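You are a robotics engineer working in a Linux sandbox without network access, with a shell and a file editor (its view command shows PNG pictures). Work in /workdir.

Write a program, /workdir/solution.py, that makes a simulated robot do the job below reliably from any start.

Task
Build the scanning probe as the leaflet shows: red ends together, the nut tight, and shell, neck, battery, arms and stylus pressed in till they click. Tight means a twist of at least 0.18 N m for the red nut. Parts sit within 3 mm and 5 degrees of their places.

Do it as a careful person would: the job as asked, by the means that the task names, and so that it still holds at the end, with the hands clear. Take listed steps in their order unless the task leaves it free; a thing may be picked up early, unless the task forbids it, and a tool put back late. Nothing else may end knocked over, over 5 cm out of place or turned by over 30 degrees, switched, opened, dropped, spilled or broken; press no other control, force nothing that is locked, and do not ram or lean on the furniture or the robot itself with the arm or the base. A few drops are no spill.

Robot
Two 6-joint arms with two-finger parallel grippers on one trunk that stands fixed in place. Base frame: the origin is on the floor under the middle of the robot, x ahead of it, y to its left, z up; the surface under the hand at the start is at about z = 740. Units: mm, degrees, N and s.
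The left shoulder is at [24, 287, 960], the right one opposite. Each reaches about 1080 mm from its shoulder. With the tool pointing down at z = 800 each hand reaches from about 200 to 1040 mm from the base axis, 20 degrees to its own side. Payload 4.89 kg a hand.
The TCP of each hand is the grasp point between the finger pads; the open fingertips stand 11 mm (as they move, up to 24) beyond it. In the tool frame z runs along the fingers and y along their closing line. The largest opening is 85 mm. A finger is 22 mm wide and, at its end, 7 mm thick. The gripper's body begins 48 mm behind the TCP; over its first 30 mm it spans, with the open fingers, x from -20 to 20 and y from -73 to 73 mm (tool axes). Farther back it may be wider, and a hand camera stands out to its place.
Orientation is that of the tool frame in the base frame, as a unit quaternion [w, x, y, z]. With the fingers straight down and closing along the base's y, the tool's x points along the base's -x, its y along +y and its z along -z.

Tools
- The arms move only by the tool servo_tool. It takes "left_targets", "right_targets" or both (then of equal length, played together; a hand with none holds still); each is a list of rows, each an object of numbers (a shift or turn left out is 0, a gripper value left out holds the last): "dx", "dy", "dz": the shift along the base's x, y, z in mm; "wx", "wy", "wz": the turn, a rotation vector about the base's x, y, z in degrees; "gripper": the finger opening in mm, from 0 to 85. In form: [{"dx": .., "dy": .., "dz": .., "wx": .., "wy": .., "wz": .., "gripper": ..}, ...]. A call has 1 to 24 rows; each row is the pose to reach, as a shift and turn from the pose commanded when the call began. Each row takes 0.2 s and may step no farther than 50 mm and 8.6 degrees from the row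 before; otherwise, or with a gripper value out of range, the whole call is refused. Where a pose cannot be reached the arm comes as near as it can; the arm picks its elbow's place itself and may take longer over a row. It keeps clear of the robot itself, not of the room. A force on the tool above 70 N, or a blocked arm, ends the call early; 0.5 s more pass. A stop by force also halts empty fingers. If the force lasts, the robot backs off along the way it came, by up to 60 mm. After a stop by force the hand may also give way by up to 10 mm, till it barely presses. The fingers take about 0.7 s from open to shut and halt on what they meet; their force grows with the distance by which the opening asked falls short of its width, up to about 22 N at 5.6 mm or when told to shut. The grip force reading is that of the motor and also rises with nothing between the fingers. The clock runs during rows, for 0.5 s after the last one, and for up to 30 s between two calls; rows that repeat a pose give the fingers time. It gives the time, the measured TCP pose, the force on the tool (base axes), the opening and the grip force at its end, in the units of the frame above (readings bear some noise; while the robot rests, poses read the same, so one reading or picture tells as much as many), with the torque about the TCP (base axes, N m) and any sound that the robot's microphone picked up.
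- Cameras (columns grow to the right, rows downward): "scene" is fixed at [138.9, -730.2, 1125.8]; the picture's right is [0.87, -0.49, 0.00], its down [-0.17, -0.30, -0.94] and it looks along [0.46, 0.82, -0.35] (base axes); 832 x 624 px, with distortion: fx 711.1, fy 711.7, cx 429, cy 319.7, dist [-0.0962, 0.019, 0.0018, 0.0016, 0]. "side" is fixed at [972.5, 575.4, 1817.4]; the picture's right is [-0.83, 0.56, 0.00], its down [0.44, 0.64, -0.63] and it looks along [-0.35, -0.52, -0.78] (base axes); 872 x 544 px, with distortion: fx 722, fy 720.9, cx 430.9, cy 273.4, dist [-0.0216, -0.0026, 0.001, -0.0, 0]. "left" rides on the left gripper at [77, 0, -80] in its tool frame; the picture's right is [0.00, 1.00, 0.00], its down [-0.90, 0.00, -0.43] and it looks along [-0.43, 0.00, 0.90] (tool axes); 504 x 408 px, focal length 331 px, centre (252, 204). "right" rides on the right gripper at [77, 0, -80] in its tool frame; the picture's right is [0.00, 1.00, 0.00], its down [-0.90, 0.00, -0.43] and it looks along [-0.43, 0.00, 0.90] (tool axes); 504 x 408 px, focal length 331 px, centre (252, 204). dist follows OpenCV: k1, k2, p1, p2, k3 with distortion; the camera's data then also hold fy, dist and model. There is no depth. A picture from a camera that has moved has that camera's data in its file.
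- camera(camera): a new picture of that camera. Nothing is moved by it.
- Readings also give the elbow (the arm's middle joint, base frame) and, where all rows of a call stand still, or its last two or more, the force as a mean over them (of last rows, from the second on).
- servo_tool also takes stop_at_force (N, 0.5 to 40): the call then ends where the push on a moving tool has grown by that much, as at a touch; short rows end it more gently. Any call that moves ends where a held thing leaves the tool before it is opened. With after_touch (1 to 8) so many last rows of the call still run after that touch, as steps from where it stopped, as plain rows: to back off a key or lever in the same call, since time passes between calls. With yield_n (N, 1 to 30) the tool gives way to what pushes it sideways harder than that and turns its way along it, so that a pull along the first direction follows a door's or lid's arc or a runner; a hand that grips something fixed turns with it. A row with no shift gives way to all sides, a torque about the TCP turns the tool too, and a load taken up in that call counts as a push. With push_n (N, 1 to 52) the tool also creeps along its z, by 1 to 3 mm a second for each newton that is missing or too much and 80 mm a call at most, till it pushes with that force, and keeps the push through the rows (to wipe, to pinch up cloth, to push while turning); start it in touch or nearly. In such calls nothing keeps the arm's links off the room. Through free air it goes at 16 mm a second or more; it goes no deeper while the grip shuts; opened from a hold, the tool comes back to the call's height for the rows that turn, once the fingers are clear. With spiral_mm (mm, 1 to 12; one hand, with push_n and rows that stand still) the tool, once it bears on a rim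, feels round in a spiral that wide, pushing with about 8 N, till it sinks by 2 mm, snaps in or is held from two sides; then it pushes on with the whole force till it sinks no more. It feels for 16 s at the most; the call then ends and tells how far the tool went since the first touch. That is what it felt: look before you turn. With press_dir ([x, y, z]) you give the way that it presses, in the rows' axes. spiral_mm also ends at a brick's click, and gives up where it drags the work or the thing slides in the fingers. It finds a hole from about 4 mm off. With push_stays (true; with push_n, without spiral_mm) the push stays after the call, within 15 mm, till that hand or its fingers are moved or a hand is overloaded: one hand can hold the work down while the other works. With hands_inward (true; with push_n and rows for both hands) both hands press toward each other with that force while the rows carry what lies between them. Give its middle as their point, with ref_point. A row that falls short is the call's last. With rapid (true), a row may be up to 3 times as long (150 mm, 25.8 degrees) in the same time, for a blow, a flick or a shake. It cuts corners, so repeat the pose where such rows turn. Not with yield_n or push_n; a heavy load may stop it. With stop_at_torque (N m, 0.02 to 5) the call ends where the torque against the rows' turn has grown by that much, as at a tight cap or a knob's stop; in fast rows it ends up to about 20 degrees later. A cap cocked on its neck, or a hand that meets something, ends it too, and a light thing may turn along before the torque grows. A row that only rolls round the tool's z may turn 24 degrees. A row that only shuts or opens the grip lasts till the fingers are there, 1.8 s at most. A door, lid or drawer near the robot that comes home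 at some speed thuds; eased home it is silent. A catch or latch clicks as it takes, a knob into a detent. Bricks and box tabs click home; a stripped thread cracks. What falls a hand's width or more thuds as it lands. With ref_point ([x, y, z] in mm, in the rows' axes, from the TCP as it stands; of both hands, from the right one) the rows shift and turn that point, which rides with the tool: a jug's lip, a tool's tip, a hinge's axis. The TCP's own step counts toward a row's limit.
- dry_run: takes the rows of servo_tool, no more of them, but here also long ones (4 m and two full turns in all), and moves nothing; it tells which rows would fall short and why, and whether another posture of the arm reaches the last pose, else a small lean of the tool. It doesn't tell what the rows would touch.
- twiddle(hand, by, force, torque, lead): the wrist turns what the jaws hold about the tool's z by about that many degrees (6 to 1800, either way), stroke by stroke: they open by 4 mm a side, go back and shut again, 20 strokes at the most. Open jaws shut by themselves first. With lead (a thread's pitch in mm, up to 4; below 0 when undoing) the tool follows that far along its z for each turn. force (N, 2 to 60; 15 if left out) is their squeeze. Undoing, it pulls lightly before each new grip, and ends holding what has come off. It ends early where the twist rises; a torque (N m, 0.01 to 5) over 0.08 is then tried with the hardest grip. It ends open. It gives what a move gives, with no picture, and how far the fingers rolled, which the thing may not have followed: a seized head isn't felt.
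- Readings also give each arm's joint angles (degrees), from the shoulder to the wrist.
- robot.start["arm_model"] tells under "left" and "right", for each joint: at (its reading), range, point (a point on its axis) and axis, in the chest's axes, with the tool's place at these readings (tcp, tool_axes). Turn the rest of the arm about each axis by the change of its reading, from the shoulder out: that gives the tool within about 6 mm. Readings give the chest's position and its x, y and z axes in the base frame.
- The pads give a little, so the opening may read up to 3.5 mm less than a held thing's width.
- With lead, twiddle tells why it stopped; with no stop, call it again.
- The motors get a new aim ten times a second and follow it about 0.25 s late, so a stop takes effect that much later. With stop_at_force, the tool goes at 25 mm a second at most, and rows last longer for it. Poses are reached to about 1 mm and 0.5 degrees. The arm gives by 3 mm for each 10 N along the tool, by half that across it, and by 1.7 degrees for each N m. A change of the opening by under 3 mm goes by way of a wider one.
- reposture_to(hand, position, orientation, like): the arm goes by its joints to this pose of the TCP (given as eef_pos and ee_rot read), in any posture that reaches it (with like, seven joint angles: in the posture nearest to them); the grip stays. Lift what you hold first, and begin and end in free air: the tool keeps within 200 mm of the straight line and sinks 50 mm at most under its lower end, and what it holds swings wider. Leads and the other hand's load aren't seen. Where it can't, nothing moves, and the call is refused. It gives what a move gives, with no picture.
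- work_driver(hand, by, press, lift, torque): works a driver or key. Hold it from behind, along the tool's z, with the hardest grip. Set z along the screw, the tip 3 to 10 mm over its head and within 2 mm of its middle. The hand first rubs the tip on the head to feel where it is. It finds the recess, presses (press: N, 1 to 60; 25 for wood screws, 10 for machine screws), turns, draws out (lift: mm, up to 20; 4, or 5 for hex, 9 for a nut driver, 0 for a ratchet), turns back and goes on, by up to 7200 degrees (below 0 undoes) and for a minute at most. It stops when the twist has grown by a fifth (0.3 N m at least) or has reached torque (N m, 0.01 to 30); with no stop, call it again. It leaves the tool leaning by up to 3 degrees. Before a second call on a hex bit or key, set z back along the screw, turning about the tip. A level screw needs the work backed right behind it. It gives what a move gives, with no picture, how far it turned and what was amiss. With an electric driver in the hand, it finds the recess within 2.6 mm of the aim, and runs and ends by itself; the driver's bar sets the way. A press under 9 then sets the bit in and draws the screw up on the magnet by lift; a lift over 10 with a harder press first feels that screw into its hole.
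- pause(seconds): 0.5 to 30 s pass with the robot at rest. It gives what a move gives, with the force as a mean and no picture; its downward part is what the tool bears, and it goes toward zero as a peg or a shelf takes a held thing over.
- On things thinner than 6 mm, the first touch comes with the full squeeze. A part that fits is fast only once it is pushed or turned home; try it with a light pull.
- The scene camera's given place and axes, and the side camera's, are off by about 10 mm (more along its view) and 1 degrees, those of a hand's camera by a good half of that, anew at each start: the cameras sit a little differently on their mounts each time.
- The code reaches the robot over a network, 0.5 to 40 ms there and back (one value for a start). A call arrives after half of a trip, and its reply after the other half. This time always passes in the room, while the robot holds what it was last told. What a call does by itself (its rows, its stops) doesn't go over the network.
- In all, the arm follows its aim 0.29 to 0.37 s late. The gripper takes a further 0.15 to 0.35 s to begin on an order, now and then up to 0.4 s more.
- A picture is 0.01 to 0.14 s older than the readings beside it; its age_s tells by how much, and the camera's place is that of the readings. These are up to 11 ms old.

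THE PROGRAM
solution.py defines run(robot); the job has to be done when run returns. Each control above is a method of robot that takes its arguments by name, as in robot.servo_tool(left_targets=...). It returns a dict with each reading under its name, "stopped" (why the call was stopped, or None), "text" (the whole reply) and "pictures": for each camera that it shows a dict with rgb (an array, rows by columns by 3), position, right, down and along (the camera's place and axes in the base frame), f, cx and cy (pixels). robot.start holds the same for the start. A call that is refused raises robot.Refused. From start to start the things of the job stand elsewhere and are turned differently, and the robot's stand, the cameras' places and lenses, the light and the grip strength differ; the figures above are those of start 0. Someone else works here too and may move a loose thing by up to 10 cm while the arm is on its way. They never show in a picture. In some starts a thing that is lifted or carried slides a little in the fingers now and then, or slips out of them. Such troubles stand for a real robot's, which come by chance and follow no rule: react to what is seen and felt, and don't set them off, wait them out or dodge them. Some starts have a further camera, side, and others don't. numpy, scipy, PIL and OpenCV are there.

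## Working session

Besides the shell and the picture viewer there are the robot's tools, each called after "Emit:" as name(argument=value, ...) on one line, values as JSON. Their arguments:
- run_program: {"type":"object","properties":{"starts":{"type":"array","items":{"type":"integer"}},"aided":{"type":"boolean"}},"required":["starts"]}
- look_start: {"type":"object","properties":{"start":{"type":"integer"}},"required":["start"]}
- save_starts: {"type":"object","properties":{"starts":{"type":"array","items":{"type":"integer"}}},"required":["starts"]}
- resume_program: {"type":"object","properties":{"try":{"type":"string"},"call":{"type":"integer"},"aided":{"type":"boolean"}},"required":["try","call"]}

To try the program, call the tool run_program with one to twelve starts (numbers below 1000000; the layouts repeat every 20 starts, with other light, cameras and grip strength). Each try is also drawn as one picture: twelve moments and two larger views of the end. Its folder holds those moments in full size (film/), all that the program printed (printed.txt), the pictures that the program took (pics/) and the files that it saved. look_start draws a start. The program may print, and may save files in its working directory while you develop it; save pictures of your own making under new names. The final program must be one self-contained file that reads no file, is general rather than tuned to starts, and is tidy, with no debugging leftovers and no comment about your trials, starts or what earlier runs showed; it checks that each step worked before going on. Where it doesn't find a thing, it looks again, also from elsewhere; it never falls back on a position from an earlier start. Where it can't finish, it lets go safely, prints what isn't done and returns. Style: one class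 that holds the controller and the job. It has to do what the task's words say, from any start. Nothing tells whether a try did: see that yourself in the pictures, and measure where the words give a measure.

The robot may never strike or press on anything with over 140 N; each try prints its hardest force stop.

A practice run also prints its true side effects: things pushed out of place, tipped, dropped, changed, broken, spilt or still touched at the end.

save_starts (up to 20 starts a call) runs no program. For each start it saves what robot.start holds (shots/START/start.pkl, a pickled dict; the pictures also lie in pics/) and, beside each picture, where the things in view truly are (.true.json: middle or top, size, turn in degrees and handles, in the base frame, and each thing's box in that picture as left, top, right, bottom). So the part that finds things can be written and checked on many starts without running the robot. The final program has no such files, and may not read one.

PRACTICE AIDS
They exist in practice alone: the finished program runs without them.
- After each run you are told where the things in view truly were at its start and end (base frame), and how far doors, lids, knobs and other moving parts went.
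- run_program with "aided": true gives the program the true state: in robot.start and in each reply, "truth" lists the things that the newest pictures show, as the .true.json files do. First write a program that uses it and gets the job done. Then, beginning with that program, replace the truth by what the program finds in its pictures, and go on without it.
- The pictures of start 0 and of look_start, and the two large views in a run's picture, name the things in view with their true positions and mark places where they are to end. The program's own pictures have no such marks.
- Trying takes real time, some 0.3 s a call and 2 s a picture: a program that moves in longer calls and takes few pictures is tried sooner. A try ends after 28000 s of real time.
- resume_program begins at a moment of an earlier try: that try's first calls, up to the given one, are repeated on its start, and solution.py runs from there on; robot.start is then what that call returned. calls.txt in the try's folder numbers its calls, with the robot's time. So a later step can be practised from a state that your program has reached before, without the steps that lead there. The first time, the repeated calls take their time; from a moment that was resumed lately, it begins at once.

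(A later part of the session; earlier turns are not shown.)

Emit:
run_program(starts=[138,139,140,141], aided=true)

```text
start 138: the program ran to its end; ended at 1650 s after 864 calls; force stops 0; side effects: none; picture: runs/015_start138/film.png
truly, at the start (base frame, mm): scanner base middle [595.0, -120.0, 755.0], turned 16.0 degrees; laser module middle [524.0, -215.0, 755.0], turned -11.0 degrees; camera module middle [393.0, 78.0, 755.0], turned -155.0 degrees; circuit board middle [490.0, 152.0, 759.0], turned -90.0 degrees; target hub middle [552.0, -449.0, 751.0], turned 37.0 degrees; scanner shell middle [584.0, 237.0, 765.0], turned 167.0 degrees; scanner neck middle [476.0, 47.0, 790.0], turned -65.0 degrees; grey battery middle [453.0, -31.0, 753.0], turned 109.0 degrees; red nut middle [577.0, 88.0, 748.0], turned -8.0 degrees; probe stylus middle [484.0, -386.0, 764.0], turned -90.0 degrees; target arm middle [602.0, -204.0, 763.0], turned -90.0 degrees; target arm middle [602.0, -254.0, 763.0], turned -90.0 degrees; target arm middle [602.0, -306.0, 763.0], turned -90.0 degrees; target arm middle [602.0, -356.0, 763.0], turned -90.0 degrees; module carton middle [800.0, -520.0, 770.0], turned -95.0 degrees; battery carton middle [780.0, 330.0, 770.0], turned -84.0 degrees
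truly, at the end (base frame, mm): scanner base middle [637.0, -1.0, 755.0], turned -90.0 degrees; laser module middle [637.0, 43.0, 776.0], turned 80.0 degrees; camera module middle [638.0, -42.0, 776.0], turned 0.0 degrees; circuit board middle [637.0, -1.0, 777.0], turned -90.0 degrees; target hub middle [638.0, 31.0, 874.0], turned 178.0 degrees; scanner shell middle [637.0, -9.0, 782.0], turned -90.0 degrees; scanner neck middle [638.0, 31.0, 849.0], turned 0.0 degrees; grey battery middle [637.0, -36.0, 812.0], turned 90.0 degrees; red nut middle [638.0, 31.0, 893.0], turned 31.0 degrees; probe stylus middle [637.0, -116.0, 780.0], turned 0.0 degrees; target arm middle [695.0, 29.0, 874.0], turned 88.0 degrees; target arm middle [640.0, 89.0, 874.0], turned 178.0 degrees; target arm middle [580.0, 34.0, 874.0], turned -92.0 degrees; target arm middle [635.0, -26.0, 874.0], turned -2.0 degrees
Mishap: the arm doesn't go home.
Mishap: the arm doesn't go home.
Mishap: the arm doesn't go home.
Mishap: the stylus doesn't go home.
The probe is built.
t 1649.6 real 3131 built 14 {'snap': 8} twist -2.2

start 139: the program ran to its end; ended at 1644 s after 910 calls; force stops 0; side effects: none; picture: runs/015_start139/film.png
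truly, at the start (base frame, mm): scanner base middle [535.0, 139.0, 755.0], turned -102.0 degrees; laser module middle [439.0, 63.0, 755.0], turned 102.0 degrees; camera module middle [669.0, 220.0, 755.0], turned 178.0 degrees; circuit board middle [540.0, 352.0, 759.0], turned -90.0 degrees; target hub middle [533.0, 4.0, 751.0], turned 142.0 degrees; scanner shell middle [675.0, 347.0, 765.0], turned 14.0 degrees; scanner neck middle [690.0, 104.0, 790.0], turned 114.0 degrees; grey battery middle [423.0, 344.0, 753.0], turned -104.0 degrees; red nut middle [657.0, 167.0, 748.0], turned 172.0 degrees; probe stylus middle [534.0, -186.0, 764.0], turned -90.0 degrees; target arm middle [652.0, -5.0, 763.0], turned -90.0 degrees; target arm middle [652.0, -55.0, 763.0], turned -90.0 degrees; target arm middle [652.0, -106.0, 763.0], turned -90.0 degrees; target arm middle [652.0, -156.0, 763.0], turned -90.0 degrees; module carton middle [850.0, -320.0, 770.0], turned -95.0 degrees; battery carton middle [830.0, 530.0, 770.0], turned -84.0 degrees
truly, at the end (base frame, mm): scanner base middle [516.0, 196.0, 755.0], turned -90.0 degrees; laser module middle [515.0, 239.0, 776.0], turned 129.0 degrees; camera module middle [516.0, 155.0, 776.0], turned -180.0 degrees; circuit board middle [515.0, 196.0, 777.0], turned -90.0 degrees; target hub middle [516.0, 228.0, 874.0], turned 178.0 degrees; scanner shell middle [516.0, 188.0, 782.0], turned -90.0 degrees; scanner neck middle [516.0, 228.0, 849.0], turned 91.0 degrees; grey battery middle [516.0, 161.0, 812.0], turned -90.0 degrees; red nut middle [516.0, 228.0, 893.0], turned 119.0 degrees; probe stylus middle [516.0, 80.0, 780.0], turned 0.0 degrees; target arm middle [573.0, 226.0, 874.0], turned 88.0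 degrees; target arm middle [518.0, 285.0, 874.0], turned 178.0 degrees; target arm middle [458.0, 230.0, 874.0], turned -92.0 degrees; target arm middle [514.0, 171.0, 874.0], turned -2.0 degrees
Mishap: the arm doesn't go home.
Mishap: the arm doesn't go home.
Mishap: the arm doesn't go home.
Mishap: the arm doesn't go home.
The probe is built.
t 1644.2 real 3156 built 14 {'snap': 8} twist -2.3

start 140: the program ran to its end; ended at 1237 s after 613 calls; force stops 0; side effects: none; picture: runs/015_start140/film.png
truly, at the start (base frame, mm): scanner base middle [513.0, -147.0, 755.0], turned -105.0 degrees; laser module middle [684.0, 84.0, 755.0], turned 137.0 degrees; camera module middle [753.0, -20.0, 755.0], turned -173.0 degrees; circuit board middle [540.0, 202.0, 759.0], turned -90.0 degrees; target hub middle [435.0, -341.0, 751.0], turned 171.0 degrees; scanner shell middle [400.0, 189.0, 765.0], turned -120.0 degrees; scanner neck middle [547.0, 110.0, 790.0], turned 60.0 degrees; grey battery middle [585.0, 15.0, 753.0], turned 10.0 degrees; red nut middle [633.0, -66.0, 748.0], turned -150.0 degrees; probe stylus middle [534.0, -336.0, 764.0], turned -90.0 degrees; target arm middle [652.0, -155.0, 763.0], turned -90.0 degrees; target arm middle [652.0, -205.0, 763.0], turned -90.0 degrees; target arm middle [652.0, -256.0, 763.0], turned -90.0 degrees; target arm middle [652.0, -306.0, 763.0], turned -90.0 degrees; module carton middle [850.0, -470.0, 770.0], turned -95.0 degrees; scanner leaflet middle [916.0, -57.0, 873.0], turned -95.0 degrees
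truly, at the end (base frame, mm): scanner base middle [415.0, 28.0, 755.0], turned -89.0 degrees; laser module middle [414.0, 71.0, 776.0], turned -161.0 degrees; camera module middle [415.0, -14.0, 776.0], turned -89.0 degrees; circuit board middle [414.0, 28.0, 777.0], turned 91.0 degrees; target hub middle [415.0, 60.0, 874.0], turned -89.0 degrees; scanner shell middle [415.0, 20.0, 782.0], turned -89.0 degrees; scanner neck middle [414.0, 60.0, 849.0], turned 91.0 degrees; grey battery middle [415.0, -7.0, 812.0], turned 91.0 degrees; red nut middle [414.0, 60.0, 893.0], turned -114.0 degrees; probe stylus middle [414.0, -191.0, 748.0], turned -79.0 degrees; target arm middle [472.0, 61.0, 874.0], turned 91.0 degrees; target arm middle [414.0, 117.0, 874.0], turned -179.0 degrees; target arm middle [357.0, 59.0, 874.0], turned -89.0 degrees; target arm middle [415.0, 2.0, 874.0], turned 1.0 degrees
Mishap: the arm doesn't go home.
Mishap: the stylus doesn't go home.
Mishap: the right hand can't reach [ 420. -480. 1020.].
Mishap: the right hand can't reach [ 420. -480. 1020.].
Mishap: the right hand can't reach [ 420. -480. 1020.].
Mishap: the right hand can't reach [ 420. -480. 1020.].
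Mishap: the right hand can't reach [ 420. -480. 1020.].
Mishap: the right hand can't reach [ 420. -480. 1020.].
Mishap: the right hand can't reach [ 420. -480. 1020.].
Mishap: the right hand can't reach [ 420. -480. 1020.].
Mishap: the right hand can't reach [ 420. -480. 1020.].
Not done: the stylus.
t 1236.8 real 2093 built 13 {'snap': 7} twist 0.3

start 141: the program ran to its end; ended at 1390 s after 705 calls; force stops 0; side effects: none; picture: runs/015_start141/film.png
truly, at the start (base frame, mm): scanner base middle [597.0, 24.0, 755.0], turned 88.0 degrees; laser module middle [672.0, 101.0, 755.0], turned 78.0 degrees; camera module middle [502.0, -78.0, 755.0], turned -62.0 degrees; circuit board middle [540.0, 252.0, 759.0], turned -90.0 degrees; target hub middle [523.0, 38.0, 751.0], turned 103.0 degrees; scanner shell middle [665.0, 217.0, 765.0], turned -138.0 degrees; scanner neck middle [671.0, -32.0, 790.0], turned 169.0 degrees; grey battery middle [499.0, 187.0, 753.0], turned -123.0 degrees; red nut middle [729.0, -82.0, 748.0], turned 90.0 degrees; probe stylus middle [534.0, -286.0, 764.0], turned -90.0 degrees; target arm middle [652.0, -105.0, 763.0], turned -90.0 degrees; target arm middle [652.0, -155.0, 763.0], turned -90.0 degrees; target arm middle [652.0, -206.0, 763.0], turned -90.0 degrees; target arm middle [652.0, -256.0, 763.0], turned -90.0 degrees; battery carton middle [830.0, 430.0, 770.0], turned -84.0 degrees; module carton middle [850.0, -420.0, 770.0], turned -95.0 degrees
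truly, at the end (base frame, mm): scanner base middle [401.0, 58.0, 755.0], turned -89.0 degrees; laser module middle [400.0, 101.0, 776.0], turned 79.0 degrees; camera module middle [402.0, 16.0, 776.0], turned 1.0 degrees; circuit board middle [401.0, 58.0, 777.0], turned -89.0 degrees; target hub middle [400.0, 90.0, 874.0], turned -91.0 degrees; scanner shell middle [401.0, 50.0, 782.0], turned -89.0 degrees; scanner neck middle [400.0, 90.0, 849.0], turned 180.0 degrees; grey battery middle [401.0, 23.0, 812.0], turned 91.0 degrees; red nut middle [400.0, 90.0, 893.0], turned -19.0 degrees; probe stylus middle [403.0, -58.0, 780.0], turned 1.0 degrees; target arm middle [458.0, 89.0, 874.0], turned 89.0 degrees; target arm middle [401.0, 148.0, 874.0], turned 179.0 degrees; target arm middle [343.0, 91.0, 874.0], turned -91.0 degrees; target arm middle [399.0, 33.0, 874.0], turned -1.0 degrees
Mishap: the battery doesn't go home.
Mishap: the arm doesn't go home.
Mishap: the arm doesn't go home.
The probe is built.
t 1389.6 real 2356 built 14 {'snap': 8} twist -1.8
```

```bash
cd /workdir; grep -n "install arm\|install stylus\|< insert\|! install\|snap\|pop" runs/015_start138/log.txt | cut -c1-200 | head -80
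```

```text
131: 146.0    < insert True
177: 178.8    < insert True
225: 212.6    < insert True
268: 243.5      . l  [631.6  -8.1 790. ] [ 0.   0.1 29.5] n4 gNone err [0.1 1.  0.4] 0.4 F [-0.4 -0.1  1.1] T [0.31, -0.17, 0.04] w 56.1 force=6.7 heard: snap
271: 244.5    < insert True
317: 278.6      . l  [659.8   5.9 890.6] [  0.2  -0.1 -60.1] n3 gNone err [-0.2 -0.   3.5] 0.3 F [-2.3 -0.3  5.7] T [0.04, 0.13, 0.01] w 11.2 force=6.5 heard: snap
320: 279.6    < insert True
362: 312.2      . r  [600.8 -26.  832.2] [ 0.1  0.1 29.5] n5 gNone err [ 0.1 -0.2  1.7] 0.4 F [-2.1 -0.7  4. ] T [-0.02, 0.02, -0.02] w 34.3 force=7.3 heard: snap stopped in row 5 (right hand): FORCE 
365: 313.2    < insert True
412: 349.1    < insert True
461: 383.6    < insert True
528: 598.7   > install arm
618: 710.9    < insert False
662: 767.9    < insert False
705: 824.8    < insert False
716: 837.7    ! install RuntimeError("the arm doesn't go home")
721: 840.6   > install arm
791: 926.0    < insert False
834: 983.1    < insert False
864:1011.9    < insert False
875:1025.9    ! install RuntimeError("the arm doesn't go home")
880:1028.8   > install arm
921:1065.9      . r  [668.7 -69.5 893.6] [  0.  -29.4  90.8] n7 gNone err [0.3 0.3 0.3] 0.2 F [-1.3 -3.2  0.3] T [0.02, 0.02, 0.1] w 13.7 force=5.7 heard: snap
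924:1067.0    < insert True
939:1069.9   > install arm
1033:1176.5    < insert False
1076:1227.8    < insert False
1119:1281.7    < insert False
1130:1295.2    ! install RuntimeError("the arm doesn't go home")
1135:1298.1   > install arm
1174:1335.8      . r  [ 635.5 -102.2  892.9] [ -0.1 -29.7  88. ] n7 gNone err [-0.3 -0.7  0.2] 0.3 F [ 1.  -1.7  1.2] T [0.12, -0.04, -0.15] w 13.6 force=6.2 heard: snap
1177:1336.9    < insert True
1192:1339.8   > install arm
1256:1401.3      . r  [604.8 -69.9 887.9] [  0.3 -28.7  87.8] n7 gNone err [ 0.6 -1.   0.4] 0.3 F [ 0.2 -2.6  0.1] T [0.08, -0.02, -0.07] w 14.2 force=6.1 heard: snap
1259:1402.4    < insert True
1274:1405.3   > install arm
1339:1472.6      . r  [634.6 -35.2 888.9] [  0.4 -28.9  86.8] n7 gNone err [-0.1 -1.2  0.2] 0.1 F [-1.7 -5.8  0.8] T [0.06, 0.03, 0.09] w 14.0 force=7.3 heard: snap
1342:1473.7    < insert True
1357:1477.2   > install stylus
1408:1524.1    < insert False
1440:1548.9    < insert False
1473:1575.0    < insert False
1484:1588.4    ! install RuntimeError("the stylus doesn't go home")
1489:1591.3   > install stylus
1533:1633.7      . r  [ 637.3 -110.1  802.2] [  0.2 -37.9  89.8] n3 gNone err [-0.1 -0.4  0.1] 0.3 F [ 0.5 -1.6 -0.1] T [0.01, 0.01, 0.06] w 15.5 force=6.6 heard: snap
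1536:1634.7    < insert True
```

```bash
cd /workdir; sed -n 528,625p runs/015_start138/log.txt | cut -c1-190
```

```text
 598.7   > install arm
 598.7    > turn_work 180.0
 598.7     > hold_shell 
 598.7      > hold_work left 56
 603.8       . r  [ 420.3 -478.9 1019.2] [-0.3  0.3 -0.2] n20 g85 err [ 0.3  1.1 -0.8] 0.5 F [0.6 0.7 0. ] T [0.01, 0.0, 0.0] w 85.2 
 607.1       . l  [634.2 -59.8 933.1] [ 0.  -0.2 89. ] n13 g85 err [ 1.1 -0.7 -0. ] 0.2 F [-0.3 -0.2  0.2] T [-0.02, 0.0, 0.0] w 85.0 
 608.7       . l  [633.2 -59.9 865.4] [-0.1 -0.1 88.9] n5 g85 err [ 0.1 -0.8  1.3] 0.3 F [ 0.2 -0.3  0.1] T [0.0, 0.0, 0.03] w 85.0 
 608.7       > find_work left
 608.7        LOOK 45 left shell [633.0, -17.0, 782.0] -91.0 neck [634.0, 23.0, 849.0] -1.0 hub [634.0, 23.0, 874.0] 179.0 nut [634.0, 23.0, 893.0] 29.0
 608.7        fit 45 base 7 0.77 [633.8  -9.  740.1] y-90.8 d [-0.1  0.1  0. ] [-0. -0.  0.]
 608.7        fit 45 hub 2 0.00 [634.2  23.3 863.7] y88.6 d [0. 0. 0.] [0. 0. 0.]
 610.5       . l  [633.8 -57.8 843.7] [-0.1 -0.1 88.9] n4 g70 err [ 0.8  1.2 -0.4] 0.3 F [-0.8  0.8  1.2] T [-0.04, -0.02, 0.02] w 70.5 
 613.1       . l  [632.8 -58.8 803.7] [ 0.  -0.2 88.9] n10 gNone err [-0.2  0.2 -0.4] 0.3 F [ 0.2 -0.3 -0.1] T [0.0, -0.01, 0.05] w 70.5 force=6.0
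 615.0       . l  [632.5 -58.8 803.8] [ 0.  -0.2 89. ] n1 g0 err [-0.5  0.2 -0.3] 0.2 F [-0.8  0.5  0.2] T [-0.03, -0.04, 0.03] w 56.1 
 619.9     . l  [583.8  -8.6 803.6] [-0.1  0.2  0.6] n21 gNone err [ 0.   0.4 -0.5] 0.6 F [-2.3  1.5  0.8] T [0.06, 0.07, 0.2] w 56.1 
 619.9     > let_go left 70
 621.5      . l  [583.8  -8.6 803.6] [-0.1  0.2  0.1] n1 g68.1 err [ 0.   0.4 -0.5] 0.3 F [-0.1  0.2 -0.1] T [0.01, -0.03, 0.01] w 68.2 
 623.2      . l  [585.1  -8.7 874.1] [-0.1  0.2  0.1] n5 gNone err [1.3 0.3 0. ] 0.3 F [-0.4  0.9  0.4] T [0.04, 0.02, -0.01] w 68.2 
 623.2     > find_work left
 623.2      LOOK 46 left shell [626.0, -8.0, 782.0] -179.0 neck [666.0, -7.0, 849.0] -89.0 hub [665.0, -7.0, 874.0] 91.0 nut [666.0, -7.0, 893.0] -59.0
 623.2      fit 46 base 7 0.75 [634.4  -8.1 740.1] y-178.9 d [0.6 0.9 0. ] [-0. -0.  1.]
 623.2      fit 46 hub 2 0.74 [666.9  -7.5 863.7] y0.4 d [0.2 0.  0. ] [ 0.   0.  -0.1]
 623.2    > hold_work left 46 arm
 625.1     . l  [583.9  -9.3 932.3] [-0.1  0.2  0.1] n5 gNone err [-0.2 -0.4 -0.8] 0.2 F [-0.4 -0.1 -0.3] T [-0.01, 0.0, -0.02] w 68.2 
 628.8     . l  [666.3  14.  950.1] [ -0.2   0.  -89.8] n15 g85 err [-0.4 -0.5  0.1] 0.3 F [ 0.2  0.2 -0.1] T [0.03, 0.01, 0.01] w 85.3 
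 628.8     > find_work left
 628.8      LOOK 47 left shell [626.0, -8.0, 782.0] -179.0 neck [666.0, -7.0, 849.0] -89.0 hub [665.0, -7.0, 874.0] 91.0 nut [666.0, -7.0, 893.0] -59.0
 628.8      fit 47 base 7 0.79 [634.2  -7.9 740.1] y-178.9 d [-0.2  0.2 -0. ] [0. 0. 0.]
 628.8      fit 47 hub 2 0.85 [666.1  -7.4 863.6] y0.6 d [-0.3 -0.1 -0.1] [ 0.  -0.   0.2]
 630.5     . l  [666.   14.  929.8] [ -0.2   0.  -89.4] n4 g60 err [ 0.1 -0.6 -0.1] 0.2 F [-0.1 -0.2  0.4] T [-0.05, 0.02, 0.02] w 60.5 
 633.2     . l  [665.7  14.7 889.8] [ -0.2   0.  -89.4] n10 gNone err [-0.2  0.1 -0.1] 0.2 F [ 0.1  0.2 -0.2] T [0.02, -0.01, 0.0] w 60.5 force=6.0
 635.2     . l  [665.3  14.7 889.9] [  0.   -0.  -89.5] n1 g0 err [-0.6  0.1 -0. ] 0.2 F [-1.9  0.1  0.1] T [-0.06, 0.02, -0.03] w 46.2 
 635.2    > pick_up arm
 635.2     plan arm right 22.5 [ 647.8 -204.6  763.4] y-0.0 [666.3 -18.9 874.6] y90.6
 638.5     . r  [ 592.4 -201.8  812.2] [ -0.1 -29.7  -0.1] n13 g85 err [-0.2  2.7 -0.1] 0.4 F [-0.1 -0.1 -0.4] T [-0.02, 0.02, -0.02] w 85.2 
 638.5     LOOK 48 right shell [626.0, -8.0, 782.0] -179.0 neck [666.0, -7.0, 849.0] -89.0 hub [666.0, -7.0, 874.0] 90.0 nut [666.0, -7.0, 893.0] -59.0
 638.5     refind 48 arm 0.55 [ 647.4 -204.2  763.4] y0.5 d [-0.4  0.3  0. ] [0.  0.  0.5]
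 638.5     > take right arm
 640.8      . r  [ 592.9 -204.7  799. ] [  0.3 -30.    0.2] n4 g28 err [ 0.7 -0.  -0.3] 0.3 F [0.5 1.2 0.7] T [-0.02, 0.02, -0.01] w 28.5 
 642.8      . r  [ 591.9 -205.4  777.2] [  0.3 -30.    0.2] n7 gNone err [-0.3 -0.7  0.5] 0.3 F [-0.2  0.1  0.2] T [0.04, 0.03, 0.03] w 28.5 force=8.0
 644.3      . r  [ 592.1 -205.2  776.4] [  0.  -29.5   0.4] n1 g0 err [-0.1 -0.5 -0.3] 0.5 F [ 0.1 -0.   0.2] T [-0.04, 0.0, 0.0] w 13.9 
 645.9      . r  [ 593.1 -204.4  791. ] [  0.  -29.5   0.4] n5 gNone err [ 0.9  0.3 -0.7] 0.5 F [ 0.2 -0.  -0.2] T [-0.02, 0.0, 0.01] w 13.9 force=15.0
 645.9     < take True
 647.4    . r  [ 592.1 -204.6  813.4] [  0.  -29.5   0.4] n4 gNone err [-0.1  0.1 -0.8] 0.5 F [ 0.4 -0.5  0. ] T [-0.02, 0.03, 0.0] w 13.9 
 650.5    . r  [ 646.8 -195.2  814.8] [ -0.1 -29.8  66.8] n12 gNone err [-1.1 -0.9  0.6] 0.2 F [ 0.4 -1.1 -1.4] T [0.02, 0.01, 0.0] w 13.9 
 652.1    . r  [ 647.5 -194.3  859.4] [  0.1 -29.4  66.6] n5 gNone err [-0.2  0.3 -0.1] 0.3 F [-0.2 -0.1 -0.2] T [0.02, 0.02, -0.03] w 13.9 
 654.1    . r  [ 667.9 -190.2  887.6] [ -0.1 -29.5  90.8] n7 gNone err [-0.3  0.4 -0. ] 0.2 F [-0.1  0.3 -2. ] T [0.05, -0.02, 0.0] w 13.9 
 654.1    > insert right arm
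 656.0     . r  [ 667.1 -100.1  886.7] [ -0.1 -29.5  90.8] n6 gNone err [-0.1  0.5 -0.9] 0.2 F [0.  0.1 0. ] T [0.02, -0.01, -0.04] w 13.9 
 656.0     > find_work right
 656.0      TRUTH target arm [667. -90. 873.] 1.0 tilt 90
 656.0      LOOK 49 right shell [626.0, -8.0, 782.0] -179.0 neck [666.0, -7.0, 849.0] -89.0 hub [666.0, -7.0, 874.0] 90.0 nut [666.0, -7.0, 893.0] -59.0
 656.0      > check_grip arm
 656.0       fit 49 arm 1 0.64 [665.5 -45.5 867.8] y91.0 d [ 0.  -0.4 -5.9] [-0.1  4.3  0.2]
 656.0      fit 49 base 7 0.87 [633.7  -8.1 740.1] y-178.6 d [-0.5 -0.1 -0. ] [-0.   0.   0.3]
 656.0      fit 49 hub 2 0.58 [665.7  -7.2 863.7] y0.3 d [-0.3  0.   0. ] [-0.   0.  -0.7]
 656.0     > feel_in right 11.4
 658.1      . r  [666.8 -89.8 889.4] [ -0.1 -33.9  89.9] n5 gNone err [ 0.8 -0.5 -0.1] 0.3 F [0.1 0.2 0.1] T [-0.01, -0.03, -0.02] w 13.9 force=6.0
 659.8      . r  [666.6 -85.7 890. ] [ -0.1 -33.9  89.9] n6 gNone err [ 0.7 -2.9  0.5] 0.3 F [-0.4 -7.   0.2] T [0.02, -0.01, 0.01] w 13.9 force=6.0 stopped in row 6 (right hand): FORCE now 
 661.1      . r  [665.6 -89.8 889.5] [  0.3 -33.8  90.3] n3 gNone err [ 0.6 -0.5  0. ] 0.3 F [-0.1 -0.3 -0.1] T [0.01, -0.04, 0.0] w 13.9 force=6.0
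 662.9      . r  [665.3 -84.9 889.9] [  0.4 -33.6  90.2] n6 gNone err [ 0.4 -2.1  0.4] 0.4 F [ 0.1 -4.6  0.2] T [-0.03, 0.0, 0.02] w 13.9 force=6.0
 664.4      . r  [665.2 -89.1 890.8] [  0.3 -33.8  90.3] n4 gNone err [-0.3  0.2  0.5] 0.4 F [ 0.1 -0.  -0.1] T [0.03, -0.01, -0.05] w 13.9 force=6.0
 666.2      . r  [665.3 -84.7 890.4] [  0.4 -33.6  90.3] n6 gNone err [-0.1 -1.9  0.1] 0.5 F [-0.3 -5.2  0.8] T [-0.03, 0.0, 0.03] w 13.9 force=6.0
 667.7      . r  [666.7 -88.8 890.2] [  0.3 -33.8  90.3] n4 gNone err [ 0.2  0.4 -0.1] 0.3 F [ 0.   0.2 -0.2] T [0.01, 0.01, -0.01] w 13.9 force=6.0
 669.5      . r  [666.3 -84.7 890.5] [  0.4 -33.5  90.3] n6 gNone err [-0.1 -2.   0.2] 0.5 F [ 0.6 -4.1 -1.4] T [-0.08, 0.02, 0.01] w 13.9 force=6.0
 671.0      . r  [667.1 -89.8 890.3] [  0.3 -33.8  90.3] n4 gNone err [ 0.1 -0.6  0.8] 0.3 F [ 0.1 -0.  -0.2] T [0.02, 0.0, 0.0] w 13.9 force=6.0
 672.8      . r  [667.8 -84.8 889.7] [  0.4 -33.7  90.3] n6 gNone err [ 0.9 -2.1  0.2] 0.4 F [ 0.  -5.2  0.8] T [0.0, -0.01, -0.01] w 13.9 force=6.0
 674.3      . r  [666.8 -89.  888.3] [  0.3 -33.8  90.3] n4 gNone err [ 0.3  0.3 -0.3] 0.3 F [-0.1  0.2 -0.1] T [0.0, 0.02, 0.0] w 13.9 force=6.0
 676.1      . r  [666.3 -84.6 888.3] [  0.4 -33.6  90.2] n6 gNone err [-0.1 -1.8 -0.3] 0.4 F [ 0.3 -4.8  0.4] T [-0.06, 0.0, -0.03] w 13.9 force=6.0
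 677.6      . r  [665.3 -89.3 887.5] [  0.3 -33.8  90.3] n4 gNone err [-0.2 -0.  -1.1] 0.4 F [-0.2 -0.2 -0.3] T [-0.02, 0.01, -0.06] w 13.9 force=6.0
 679.5      . r  [665.  -84.5 888.3] [  0.5 -33.6  90.3] n6 gNone err [-0.4 -1.7 -0.3] 0.5 F [-1.1 -5.5  0. ] T [-0.08, 0.0, 0.04] w 13.9 force=6.0
 680.9      . r  [663.4 -88.5 889.1] [  0.3 -33.8  90.3] n4 gNone err [-0.6  0.8 -0.4] 0.3 F [ 0.1 -0.1 -0.2] T [0.01, 0.01, 0.0] w 13.9 force=6.0
 682.6      . r  [664.3 -84.9 889.2] [  0.4 -33.7  90.3] n6 gNone err [ 0.4 -2.1 -0.3] 0.5 F [-1.5 -6.3  0.5] T [-0.03, -0.01, -0.02] w 13.9 force=6.0 stopped in row 6 (right hand): FORCE no
 684.1      . r  [663.8 -89.6 891.1] [  0.4 -33.9  89.9] n4 gNone err [-0.6 -0.3  0.3] 0.2 F [ 0.1  0.  -0.2] T [0.0, 0.02, 0.01] w 13.9 force=6.0
 685.9      . r  [664.3 -84.2 891.2] [  0.4 -33.7  89.8] n6 gNone err [-0.1 -1.4  0.5] 0.3 F [-0.5 -4.1 -0.1] T [-0.04, -0.02, 0.02] w 13.9 force=6.0
 687.4      . r  [664.8 -89.1 892. ] [  0.4 -33.9  89.9] n4 gNone err [-0.8  0.2  0.6] 0.2 F [ 0.1  0.2 -0.2] T [0.03, -0.05, 0.03] w 13.9 force=6.0
 689.2      . r  [665.2 -84.3 892. ] [  0.4 -33.7  89.8] n6 gNone err [-0.4 -1.5  0.6] 0.3 F [-0.3 -4.3  0.3] T [-0.04, 0.01, 0.03] w 13.9 force=6.0
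 690.7      . r  [666.3 -88.9 892. ] [  0.4 -33.9  89.9] n4 gNone err [-0.7  0.3  0.8] 0.2 F [-0.1 -0.4 -0.2] T [-0.01, 0.03, -0.03] w 13.9 force=6.0
 692.5      . r  [666.6 -84.2 890.7] [  0.3 -33.6  89.8] n6 gNone err [-0.3 -1.5 -0.5] 0.4 F [-0.3 -4.2  0.2] T [0.03, -0.01, 0.0] w 13.9 force=6.0
 694.0      . r  [667.9 -89.2 890.3] [  0.3 -33.8  89.7] n4 gNone err [0.1 0.  0.2] 0.3 F [-0.4 -0.  -0.1] T [0.0, -0.02, -0.03] w 13.9 force=6.0
 695.8      . r  [668.8 -83.8 890.3] [  0.3 -33.6  89.7] n6 gNone err [ 1.  -1.1  0.2] 0.4 F [-0.2 -4.5  0.2] T [-0.05, 0.01, -0.04] w 13.9 force=6.0
 697.3      . r  [667.2 -88.3 889. ] [  0.3 -33.8  89.7] n4 gNone err [-0.6  0.9  0.2] 0.3 F [ 0.1  0.1 -0. ] T [-0.02, -0.02, 0.03] w 13.9 force=6.0
 699.1      . r  [668.2 -84.2 889. ] [  0.3 -33.6  89.7] n6 gNone err [ 0.4 -1.5  0.2] 0.5 F [-0.2 -4.1 -0.3] T [-0.03, -0.01, -0.03] w 13.9 force=6.0
 700.6      . r  [667.2 -89.7 887.9] [  0.3 -33.8  89.8] n4 gNone err [ 0.2 -0.5  0.2] 0.3 F [ 0.  -0.3 -0.2] T [-0.02, 0.01, -0.02] w 13.9 force=6.0
 702.4      . r  [667.2 -83.7 888.1] [  0.4 -33.7  89.8] n6 gNone err [ 0.3 -1.   0.4] 0.3 F [-0.5 -4.  -0. ] T [-0.03, 0.0, 0.04] w 13.9 force=6.0
 703.9      . r  [665.4 -88.8 888.9] [  0.3 -33.8  89.8] n4 gNone err [-0.2  0.5  1.4] 0.3 F [-0.1  0.1 -0.2] T [0.01, 0.0, 0.04] w 13.9 force=6.0
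 705.8      . r  [665.1 -83.9 887.8] [  0.4 -33.7  89.8] n6 gNone err [-0.5 -1.1  0.3] 0.3 F [-0.1 -4.3  0.1] T [-0.05, -0.01, 0.01] w 13.9 force=6.0
 707.2      . r  [664.4 -88.6 888.5] [  0.3 -33.8  89.8] n4 gNone err [-0.   0.7  0.3] 0.3 F [-0.3  0.   0. ] T [0.0, -0.02, 0.01] w 13.9 force=6.0
 709.0      . r  [664.5 -84.4 888.4] [  0.4 -33.7  89.8] n6 gNone err [ 0.1 -1.6  0.2] 0.3 F [ 0.  -3.1  0.1] T [-0.03, 0.04, -0.04] w 13.9 force=6.0
 710.9     . r  [ 666.4 -101.5  890. ] [  0.3 -33.8  89.8] n6 gNone err [ 0.4 -0.2  0.5] 0.3 F [-0.3 -0.4 -0.6] T [0.03, -0.06, 0.0] w 13.9 force=12.0
 710.9    < insert False
 710.9    > insert right arm
 712.4     . r  [ 666.3 -101.5  889.9] [  0.3 -33.8  89.8] n4 gNone err [ 0.3 -0.2  0.4] 0.3 F [-0.1  0.1 -0.2] T [0.0, 0.0, -0.01] w 13.9 
 712.4     > find_work right
 712.4      TRUTH target arm [666. -90. 877.] -1.0 tilt 94
 712.4      LOOK 50 right shell [626.0, -7.0, 782.0] -179.0 neck [666.0, -5.0, 849.0] -89.0 hub [666.0, -5.0, 874.0] 90.0 nut [666.0, -5.0, 893.0] -58.0
 712.4      > check_grip arm
 712.4       fit 50 arm 1 0.64 [665.7 -45.6 875.4] y90.2 d [-0.  -0.2  0.1] [-0.1 -0.   0.1]
```

```bash
cd /workdir; sed -n 880,940p runs/015_start138/log.txt | cut -c1-190
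```

```text
1028.8   > install arm
1028.8    > turn_work 180.0
1028.8    > hold_work left 46 arm
1031.9     . r  [ 418.6 -481.  1019.6] [-0.  -0.1  0.1] n12 g85 err [-1.4 -1.  -0.4] 0.2 F [ 0.2  0.1 -0.3] T [0.01, 0.01, -0.02] w 85.3 
1033.4     . l  [665.9  20.  950.8] [ -0.2  -0.2 -88.8] n4 g85 err [-0.5  0.1  0.7] 0.3 F [-0.6 -0.4  0.2] T [0.03, -0.01, 0.01] w 85.2 
1033.4     > find_work left
1033.4      TRUTH target arm [ 475. -149.  749.] -80.0 tilt 90
1033.4      LOOK 57 left shell [627.0, -3.0, 782.0] -177.0 neck [667.0, -1.0, 849.0] -87.0 hub [667.0, -1.0, 874.0] 91.0 nut [667.0, -1.0, 893.0] -57.0
1033.4      fit 57 base 7 0.81 [635.8  -3.2 740. ] y-177.0 d [ 1.   0.9 -0. ] [ 0.  -0.   0.1]
1033.4      fit 57 hub 2 0.80 [667.8  -1.4 863.6] y0.9 d [-0.2 -0.  -0. ] [ 0.  -0.  -0.3]
1035.3     . l  [667.8  21.2 928.6] [ -0.2  -0.2 -88.8] n4 g60 err [ 0.4  0.6 -1.3] 0.4 F [-0.6 -0.1 -0.2] T [0.03, 0.01, 0.01] w 60.4 
1038.0     . l  [667.6  19.8 889.7] [ -0.2  -0.2 -89.4] n10 gNone err [ 0.1 -0.8 -0.2] 0.3 F [-0.1 -0.3  0.3] T [0.02, 0.03, -0.03] w 60.4 force=6.0
1040.1     . l  [666.9  19.9 889.6] [ -0.   -0.2 -89.4] n1 g0 err [-0.6 -0.7 -0.3] 0.3 F [-2.  -0.5 -0.1] T [0.0, -0.08, -0.05] w 46.0 
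1040.1    > pick_up arm
1040.1     plan arm right 33.3 [ 519.7 -141.2  749. ] y11.0 [668.  -12.9 874.6] y90.9
1043.4     . r  [ 462.4 -153.1  798.4] [  0.1 -29.9  10.8] n13 g85 err [-0.4 -0.8  0.5] 0.2 F [ 0.2  0.3 -0.4] T [-0.06, 0.0, -0.02] w 85.3 
1043.4     LOOK 58 right shell [627.0, -3.0, 782.0] -177.0 neck [667.0, -1.0, 849.0] -87.0 hub [667.0, -1.0, 874.0] 91.0 nut [667.0, -1.0, 893.0] -57.0
1043.4     refind 58 arm 0.53 [ 519.5 -141.5  749. ] y10.4 d [-0.3 -0.2 -0. ] [-0.  -0.  -0.6]
1043.4     > take right arm
1045.2      . r  [ 463.8 -151.8  785.7] [  0.1 -29.9  10.2] n4 g28 err [1.3 0.2 0.8] 0.2 F [-0.3  0.6 -0.1] T [0.01, 0.03, -0.02] w 27.5 
1047.0      . r  [ 462.9 -152.5  767.6] [  0.1 -29.9  10.2] n6 gNone err [ 0.4 -0.5  0.5] 0.2 F [0.3 0.  0.1] T [0.0, -0.01, -0.02] w 27.5 force=8.0
1048.3      . r  [ 462.9 -152.6  767.6] [  0.1 -30.   10.2] n1 g0 err [ 0.4 -0.6  0.5] 0.1 F [-0.1  0.   0.2] T [0.01, 0.0, 0.01] w 13.7 
1049.9      . r  [ 462.1 -151.8  781.6] [  0.1 -29.9  10.2] n5 gNone err [-0.4  0.2 -0.5] 0.2 F [ 0.4 -0.  -0.9] T [0.0, 0.0, 0.0] w 13.7 force=15.0
1049.9     < take True
1051.4    . r  [ 462.4 -151.6  797.5] [  0.1 -29.9  10.2] n4 gNone err [-0.1  0.4 -0.3] 0.2 F [ 0.1  0.9 -0.7] T [0.0, 0.0, -0.02] w 13.7 
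1054.5    . r  [ 635.1 -181.4  797.1] [  0.  -30.   77.4] n12 gNone err [-0.9 -0.2 -0.7] 0.1 F [ 0.4 -0.2 -0.3] T [0.04, 0.0, -0.06] w 13.7 
1056.1    . r  [ 636.2 -181.8  863.2] [  0.  -30.   77.3] n5 gNone err [ 0.4 -0.6  0. ] 0.2 F [0.2 1.2 0.4] T [-0.01, 0.01, 0.01] w 13.7 
1057.8    . r  [ 670.3 -187.7  893.6] [ -0.2 -30.   90.8] n5 gNone err [-0.4 -0.7  0.3] 0.2 F [ 0.1  0.1 -0.9] T [0.02, -0.01, 0.0] w 13.7 
1057.8    > insert right arm
1059.6     . r  [669.8 -96.6 892.8] [ -0.2 -30.   90.8] n6 gNone err [ 0.5  0.4 -0.5] 0.2 F [-0.5  0.1  0. ] T [0.0, -0.02, 0.0] w 13.7 
1059.6     > find_work right
1059.6      TRUTH target arm [670. -84. 874.] 0.0 tilt 90
1059.6      LOOK 59 right shell [627.0, -3.0, 782.0] -177.0 neck [667.0, -1.0, 849.0] -87.0 hub [667.0, -1.0, 874.0] 91.0 nut [667.0, -1.0, 893.0] -57.0
1059.6      > check_grip arm
1059.6       fit 59 arm 1 0.51 [668.5 -39.2 875.2] y90.7 d [0.1 0.  1. ] [ 0.  -0.7 -0.1]
1059.6      fit 59 base 7 0.87 [635.4  -3.5 740. ] y-176.7 d [-0.4 -0.3 -0. ] [-0.   0.   0.3]
1059.6      fit 59 hub 2 0.51 [667.4  -1.5 863.6] y0.8 d [-0.2  0.1  0. ] [-0.   0.  -0.3]
1059.6     > feel_in right 11.4
1062.0      . r  [668.7 -84.1 893. ] [ -0.1 -29.3  90.8] n6 gNone err [ 0.1  0.8 -0.1] 0.1 F [ 0.1  0.2 -0.6] T [0.0, 0.01, -0.04] w 13.7 force=6.0
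1063.8      . r  [668.1 -77.9 893.5] [ -0.1 -29.3  90.8] n6 gNone err [-0.4  0.5  0.4] 0.1 F [-0.2 -1.1  0.6] T [0.05, -0.01, 0.01] w 13.7 force=6.0
1063.8     > press right 4
1065.9      . r  [668.7 -69.5 893.6] [  0.  -29.4  90.8] n7 gNone err [0.3 0.3 0.3] 0.2 F [-1.3 -3.2  0.3] T [0.02, 0.02, 0.1] w 13.7 force=5.7 heard: snap
1067.0      . r  [668.4 -69.8 893.5] [ -0.1 -29.4  90.8] n2 gNone err [0.3 1.4 0.1] 0.2 F [ 0.4 -1.6 -0.7] T [0.07, -0.01, 0.02] w 13.7 
1067.0     < press -0.95
1067.0    < insert True
1067.0    > let_go right 60
1068.2     . r  [668.4 -69.8 893.5] [ -0.1 -29.4  90.8] n1 g25.7 err [0.3 1.4 0.1] 0.2 F [ 0.1 -0.4 -0.2] T [-0.01, -0.04, -0.02] w 25.5 
1069.9     . r  [668.2 -99.6 946.6] [ -0.1 -29.4  90.8] n5 gNone err [-0.3  0.9  0.8] 0.2 F [ 0.1 -0.2  0.1] T [-0.03, -0.02, -0.03] w 25.5 
1069.9    > sits right arm 3.5
1069.9     > find_work right
1069.9      TRUTH target arm [668. -58. 874.] 1.0 tilt 90
1069.9      LOOK 60 right shell [627.0, -3.0, 782.0] -177.0 neck [667.0, -1.0, 849.0] -87.0 hub [668.0, -1.0, 874.0] 91.0 nut [668.0, -1.0, 893.0] -56.0
1069.9      fit 60 base 7 0.83 [635.5  -3.4 740. ] y-176.5 d [ 0.1  0.1 -0. ] [-0.   0.   0.2]
1069.9      fit 60 hub 3 0.65 [667.5  -1.9 863.5] y1.0 d [-0.2 -0.5 -0.1] [ 0.  -0.  -0.1]
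1069.9     > proud arm
1069.9      fit 60 arm 1 0.47 [667.8 -13.4 874.5] y90.9 d [ 0. -0.  0.] [-0.1 -0.  -0.1]
1069.9     < proud 0.03
1069.9    < sits True
1069.9   > mend 
1069.9   > install arm
1069.9    > turn_work 90.0
```

```bash
cd /workdir/dev; K=2 python3 show.py /tmp/m.png 015_start138:49 015_start138:50 015_start138:59 015_start140:$(grep -A3 "insert right stylus" ../runs/015_start140/log.txt | grep -m1 -o "LOOK [0-9]*" | cut -d' ' -f2 || echo 60); grep -A1 "check_grip" ../runs/015*/log.txt | grep "fit" | grep "arm\|stylus" | cut -c17-140
```

```text
t138/log.txt- 656.0       fit 49 arm 1 0.64 [665.5 -45.5 867.8] y91.0 d [ 0.  -0.4 -5.9] [-0.1  4.3  0.2]
t138/log.txt- 712.4       fit 50 arm 1 0.64 [665.7 -45.6 875.4] y90.2 d [-0.  -0.2  0.1] [-0.1 -0.   0.1]
t138/log.txt- 769.3       fit 51 arm 1 0.62 [666.7 -45.2 875.4] y90.6 d [ 0.  -0.1  0. ] [-0.  0.  0.]
t138/log.txt- 871.2       fit 54 arm 1 0.56 [666.8 -43.8 868.1] y90.9 d [-0.1 -0.7 -6. ] [-0.2  4.4  0.3]
t138/log.txt- 927.5       fit 55 arm 1 0.54 [665.6 -42.5 875.5] y90.6 d [-0.  -0.1  0.2] [-0.1 -0.2  0.1]
t138/log.txt- 984.6       fit 56 arm 1 0.56 [667.1 -41.8 874.4] y90.5 d [ 0.1 -0.1  0.1] [ 0.  -0.1 -0. ]
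t138/log.txt-1059.6       fit 59 arm 1 0.51 [668.5 -39.2 875.2] y90.7 d [0.1 0.  1. ] [ 0.  -0.7 -0.1]
t138/log.txt-1128.0       fit 65 arm 1 0.64 [634.  -73.3 868.7] y88.0 d [-0.  -0.2 -5.8] [-0.1  4.3  0.2]
t138/log.txt-1177.9       fit 66 arm 1 0.65 [636.5 -73.7 875.4] y88.3 d [ 0.  -0.3  0.2] [-0.  -0.1  0. ]
t138/log.txt-1229.2       fit 67 arm 1 0.60 [635.4 -72.5 874.4] y88.4 d [-0.  -0.1  0. ] [-0.  -0.   0.1]
t138/log.txt-1329.5       fit 70 arm 1 0.49 [635.9 -70.3 876.5] y87.6 d [ 0.3 -0.   0.8] [-0.  -0.5 -0.1]
t138/log.txt-1395.1       fit 76 arm 1 0.64 [606.1 -41.1 876.1] y88.3 d [0.2 0.1 1.5] [-0.2 -1.3  0.2]
t138/log.txt-1466.2       fit 82 arm 1 0.59 [636.6  -8.8 875.9] y88.3 d [-0.3 -0.1  0.9] [-0.4 -1.   0.6]
t138/log.txt-1499.3       fit 85 stylus 1 0.70 [ 637.9 -102.8  780.5] y90.6 d [0.2 0.  0.3] [-0.4 -0.3  0.4]
t138/log.txt-1525.6       fit 86 stylus 1 0.76 [ 637.8 -102.5  779.8] y90.0 d [ 0.1 -0.   0.2] [ 0.  -0.4 -0.1]
t138/log.txt-1550.4       fit 87 stylus 1 0.75 [ 637.1 -103.4  780.9] y90.4 d [ 0.1 -0.1  0. ] [ 0.1  0.  -0.1]
t138/log.txt-1626.3       fit 90 stylus 1 0.73 [ 637.8 -102.5  780.5] y90.1 d [ 0.2 -0.   0.2] [-0.3 -0.3  0.3]
t139/log.txt- 614.2       fit 47 arm 1 0.52 [542.1 153.6 874.3] y90.8 d [ 0.2 -0.5  0.1] [-0.  -0.5 -0. ]
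t139/log.txt- 682.0       fit 53 arm 1 0.61 [511.7 121.7 868.3] y91.2 d [ 0.  -0.8 -6. ] [-0.1  4.1  0.2]
t139/log.txt- 730.5       fit 54 arm 1 0.58 [511.9 121.9 874.8] y90.9 d [ 0.1 -0.2  0.1] [ 0.  -0.1 -0. ]
t139/log.txt- 779.8       fit 55 arm 1 0.56 [511.3 121.4 874.6] y91.5 d [-0. -0. -0.] [-0.1  0.   0.1]
t139/log.txt- 873.1       fit 58 arm 1 0.58 [512.1 122.1 866.6] y91.2 d [-0.1 -0.6 -8.7] [-0.2  4.2  0.3]
t139/log.txt- 923.0       fit 59 arm 1 0.54 [512.7 122.4 874.8] y91.3 d [0.  0.1 0.1] [-0.1 -0.1  0.1]
t139/log.txt- 973.1       fit 60 arm 1 0.50 [512.5 122.9 874.6] y91.6 d [0.  0.2 0.1] [-0.  -0.2 -0. ]
t139/log.txt-1070.0       fit 63 arm 1 0.55 [512.6 123.4 869.2] y91.4 d [-0.1 -0.5 -6.1] [-0.3  4.2  0.3]
t139/log.txt-1118.3       fit 64 arm 1 0.54 [513.1 124.2 875.5] y91.5 d [ 0.1 -0.1  0.1] [-0. -0. -0.]
t139/log.txt-1167.4       fit 65 arm 1 0.54 [513.3 123.8 875.1] y91.6 d [ 0.1 -0.  -0. ] [ 0.  0. -0.]
t139/log.txt-1261.8       fit 68 arm 1 0.52 [514.9 125.  869.1] y91.4 d [-0.  -0.7 -6.3] [-0.2  4.4  0.3]
t139/log.txt-1310.7       fit 69 arm 1 0.54 [515.1 125.4 875.6] y91.1 d [ 0.  -0.1  0.1] [-0.  -0.1  0. ]
t139/log.txt-1359.7       fit 70 arm 1 0.54 [514.4 125.6 875.1] y91.8 d [0.  0.1 0. ] [-0. -0. -0.]
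t139/log.txt-1453.9       fit 73 arm 1 0.49 [516.8 125.9 876.2] y91.3 d [0.2 0.  0.8] [-0.  -0.8 -0.1]
t139/log.txt-1521.2       fit 79 arm 1 0.49 [482.6 157.1 875.4] y88.3 d [ 0.1 -0.5  0.1] [-0.2 -0.4  0.2]
t139/log.txt-1593.5       fit 85 arm 1 0.49 [513.6 188.9 875.3] y88.5 d [-0.  -0.4  0.3] [-0.3 -0.4  0.4]
t139/log.txt-1621.9       fit 88 stylus 1 0.66 [515.3  95.2 779.7] y90.5 d [ 0.3 -0.4 -0.5] [-0.3  0.4  0.3]
t140/log.txt- 692.6       fit 50 arm 1 0.58 [451.7 -14.7 874.8] y90.7 d [-0.4  0.3  1.1] [ 0.2 -0.8 -0.1]
t140/log.txt- 765.8       fit 56 arm 1 0.60 [418.4 -51.4 873.8] y91.0 d [-0.6  0.   1. ] [-0.  -0.7  0.3]
t140/log.txt- 838.5       fit 62 arm 1 0.58 [382.6 -18.5 876.4] y90.6 d [-0.5 -0.2  1.1] [ 0.1 -0.5  0.1]
t140/log.txt- 913.2       fit 68 arm 1 0.62 [417.4  14.2 869. ] y90.3 d [ 0.2 -0.9 -5.9] [ 0.2  4.6 -0.4]
t140/log.txt- 962.0       fit 69 arm 1 0.63 [414.7  15.8 875.8] y91.1 d [ 0.  -0.2  0.4] [ 0.1 -0.2 -0.1]
t140/log.txt-1011.8       fit 70 arm 1 0.66 [416.2  16.  875.3] y91.7 d [-0.1 -0.2  0.5] [ 0.  -0.3  0. ]
t140/log.txt-1107.7       fit 73 arm 1 0.54 [416.3  20.2 875.5] y90.7 d [-0.3  0.4  1.3] [ 0.3 -1.1 -0.2]
t140/log.txt-1137.6       fit 76 stylus 1 0.73 [416.8 -75.9 780.2] y89.7 d [-0.3  0.1  0.5] [ 0.5 -0.3 -0.6]
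t140/log.txt-1165.9       fit 77 stylus 1 0.77 [417.  -77.1 781.1] y90.5 d [-0.2 -0.1  0.1] [ 0.  -0.2  0.1]
t140/log.txt-1190.4       fit 78 stylus 1 0.75 [416.2 -78.1 780.7] y90.7 d [-0.1 -0.   0.1] [-0.  -0.2  0.1]
t141/log.txt- 830.4       fit 53 arm 1 0.72 [430.5  22.1 868.2] y91.1 d [ 0.  -0.5 -5.6] [-0.2  4.1  0.2]
t141/log.txt- 880.6       fit 54 arm 1 0.71 [430.7  20.  874.8] y91.0 d [ 0.1 -0.4  0.7] [ 0.  -1.6 -0.1]
t141/log.txt- 910.8       fit 55 arm 1 0.70 [431.2  21.1 875.1] y91.8 d [ 0.1 -0.   0.2] [-0.  -0.2 -0. ]
t141/log.txt- 983.5       fit 58 arm 1 0.64 [430.5  24.2 868.9] y90.9 d [-0.1 -0.9 -5.8] [-0.2  4.1  0.3]
t141/log.txt-1032.0       fit 59 arm 1 0.60 [430.2  23.7 874.4] y91.9 d [-0.  -0.4  0.2] [-0.1 -0.1  0.2]
t141/log.txt-1058.7       fit 60 arm 1 0.61 [431.2  30.1 874.9] y92.3 d [ 0.  -0.3 -0.2] [ 0.   0.4 -0. ]
t141/log.txt-1125.5       fit 63 arm 1 0.54 [430.1  27.1 875.8] y91.3 d [0.1 0.2 0.6] [-0.3 -0.3  0.3]
t141/log.txt-1192.8       fit 69 arm 1 0.57 [399.8  -9.9 875.1] y89.1 d [ 0.1 -0.1  0.4] [-0.1 -0.5  0.1]
t141/log.txt-1265.5       fit 75 arm 1 0.58 [368.7  21.  874.6] y90.1 d [ 0.  -0.2  0.2] [-0.3 -0.3  0.4]
t141/log.txt-1338.1       fit 81 arm 1 0.58 [398.7  51.4 874.8] y89.7 d [0.  0.1 0.4] [-0.3 -0.5  0.4]
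t141/log.txt-1367.2       fit 84 stylus 1 0.75 [402.8 -43.6 781.6] y91.3 d [ 0.4 -0.  -0. ] [-0.4 -0.2  0.3]
```

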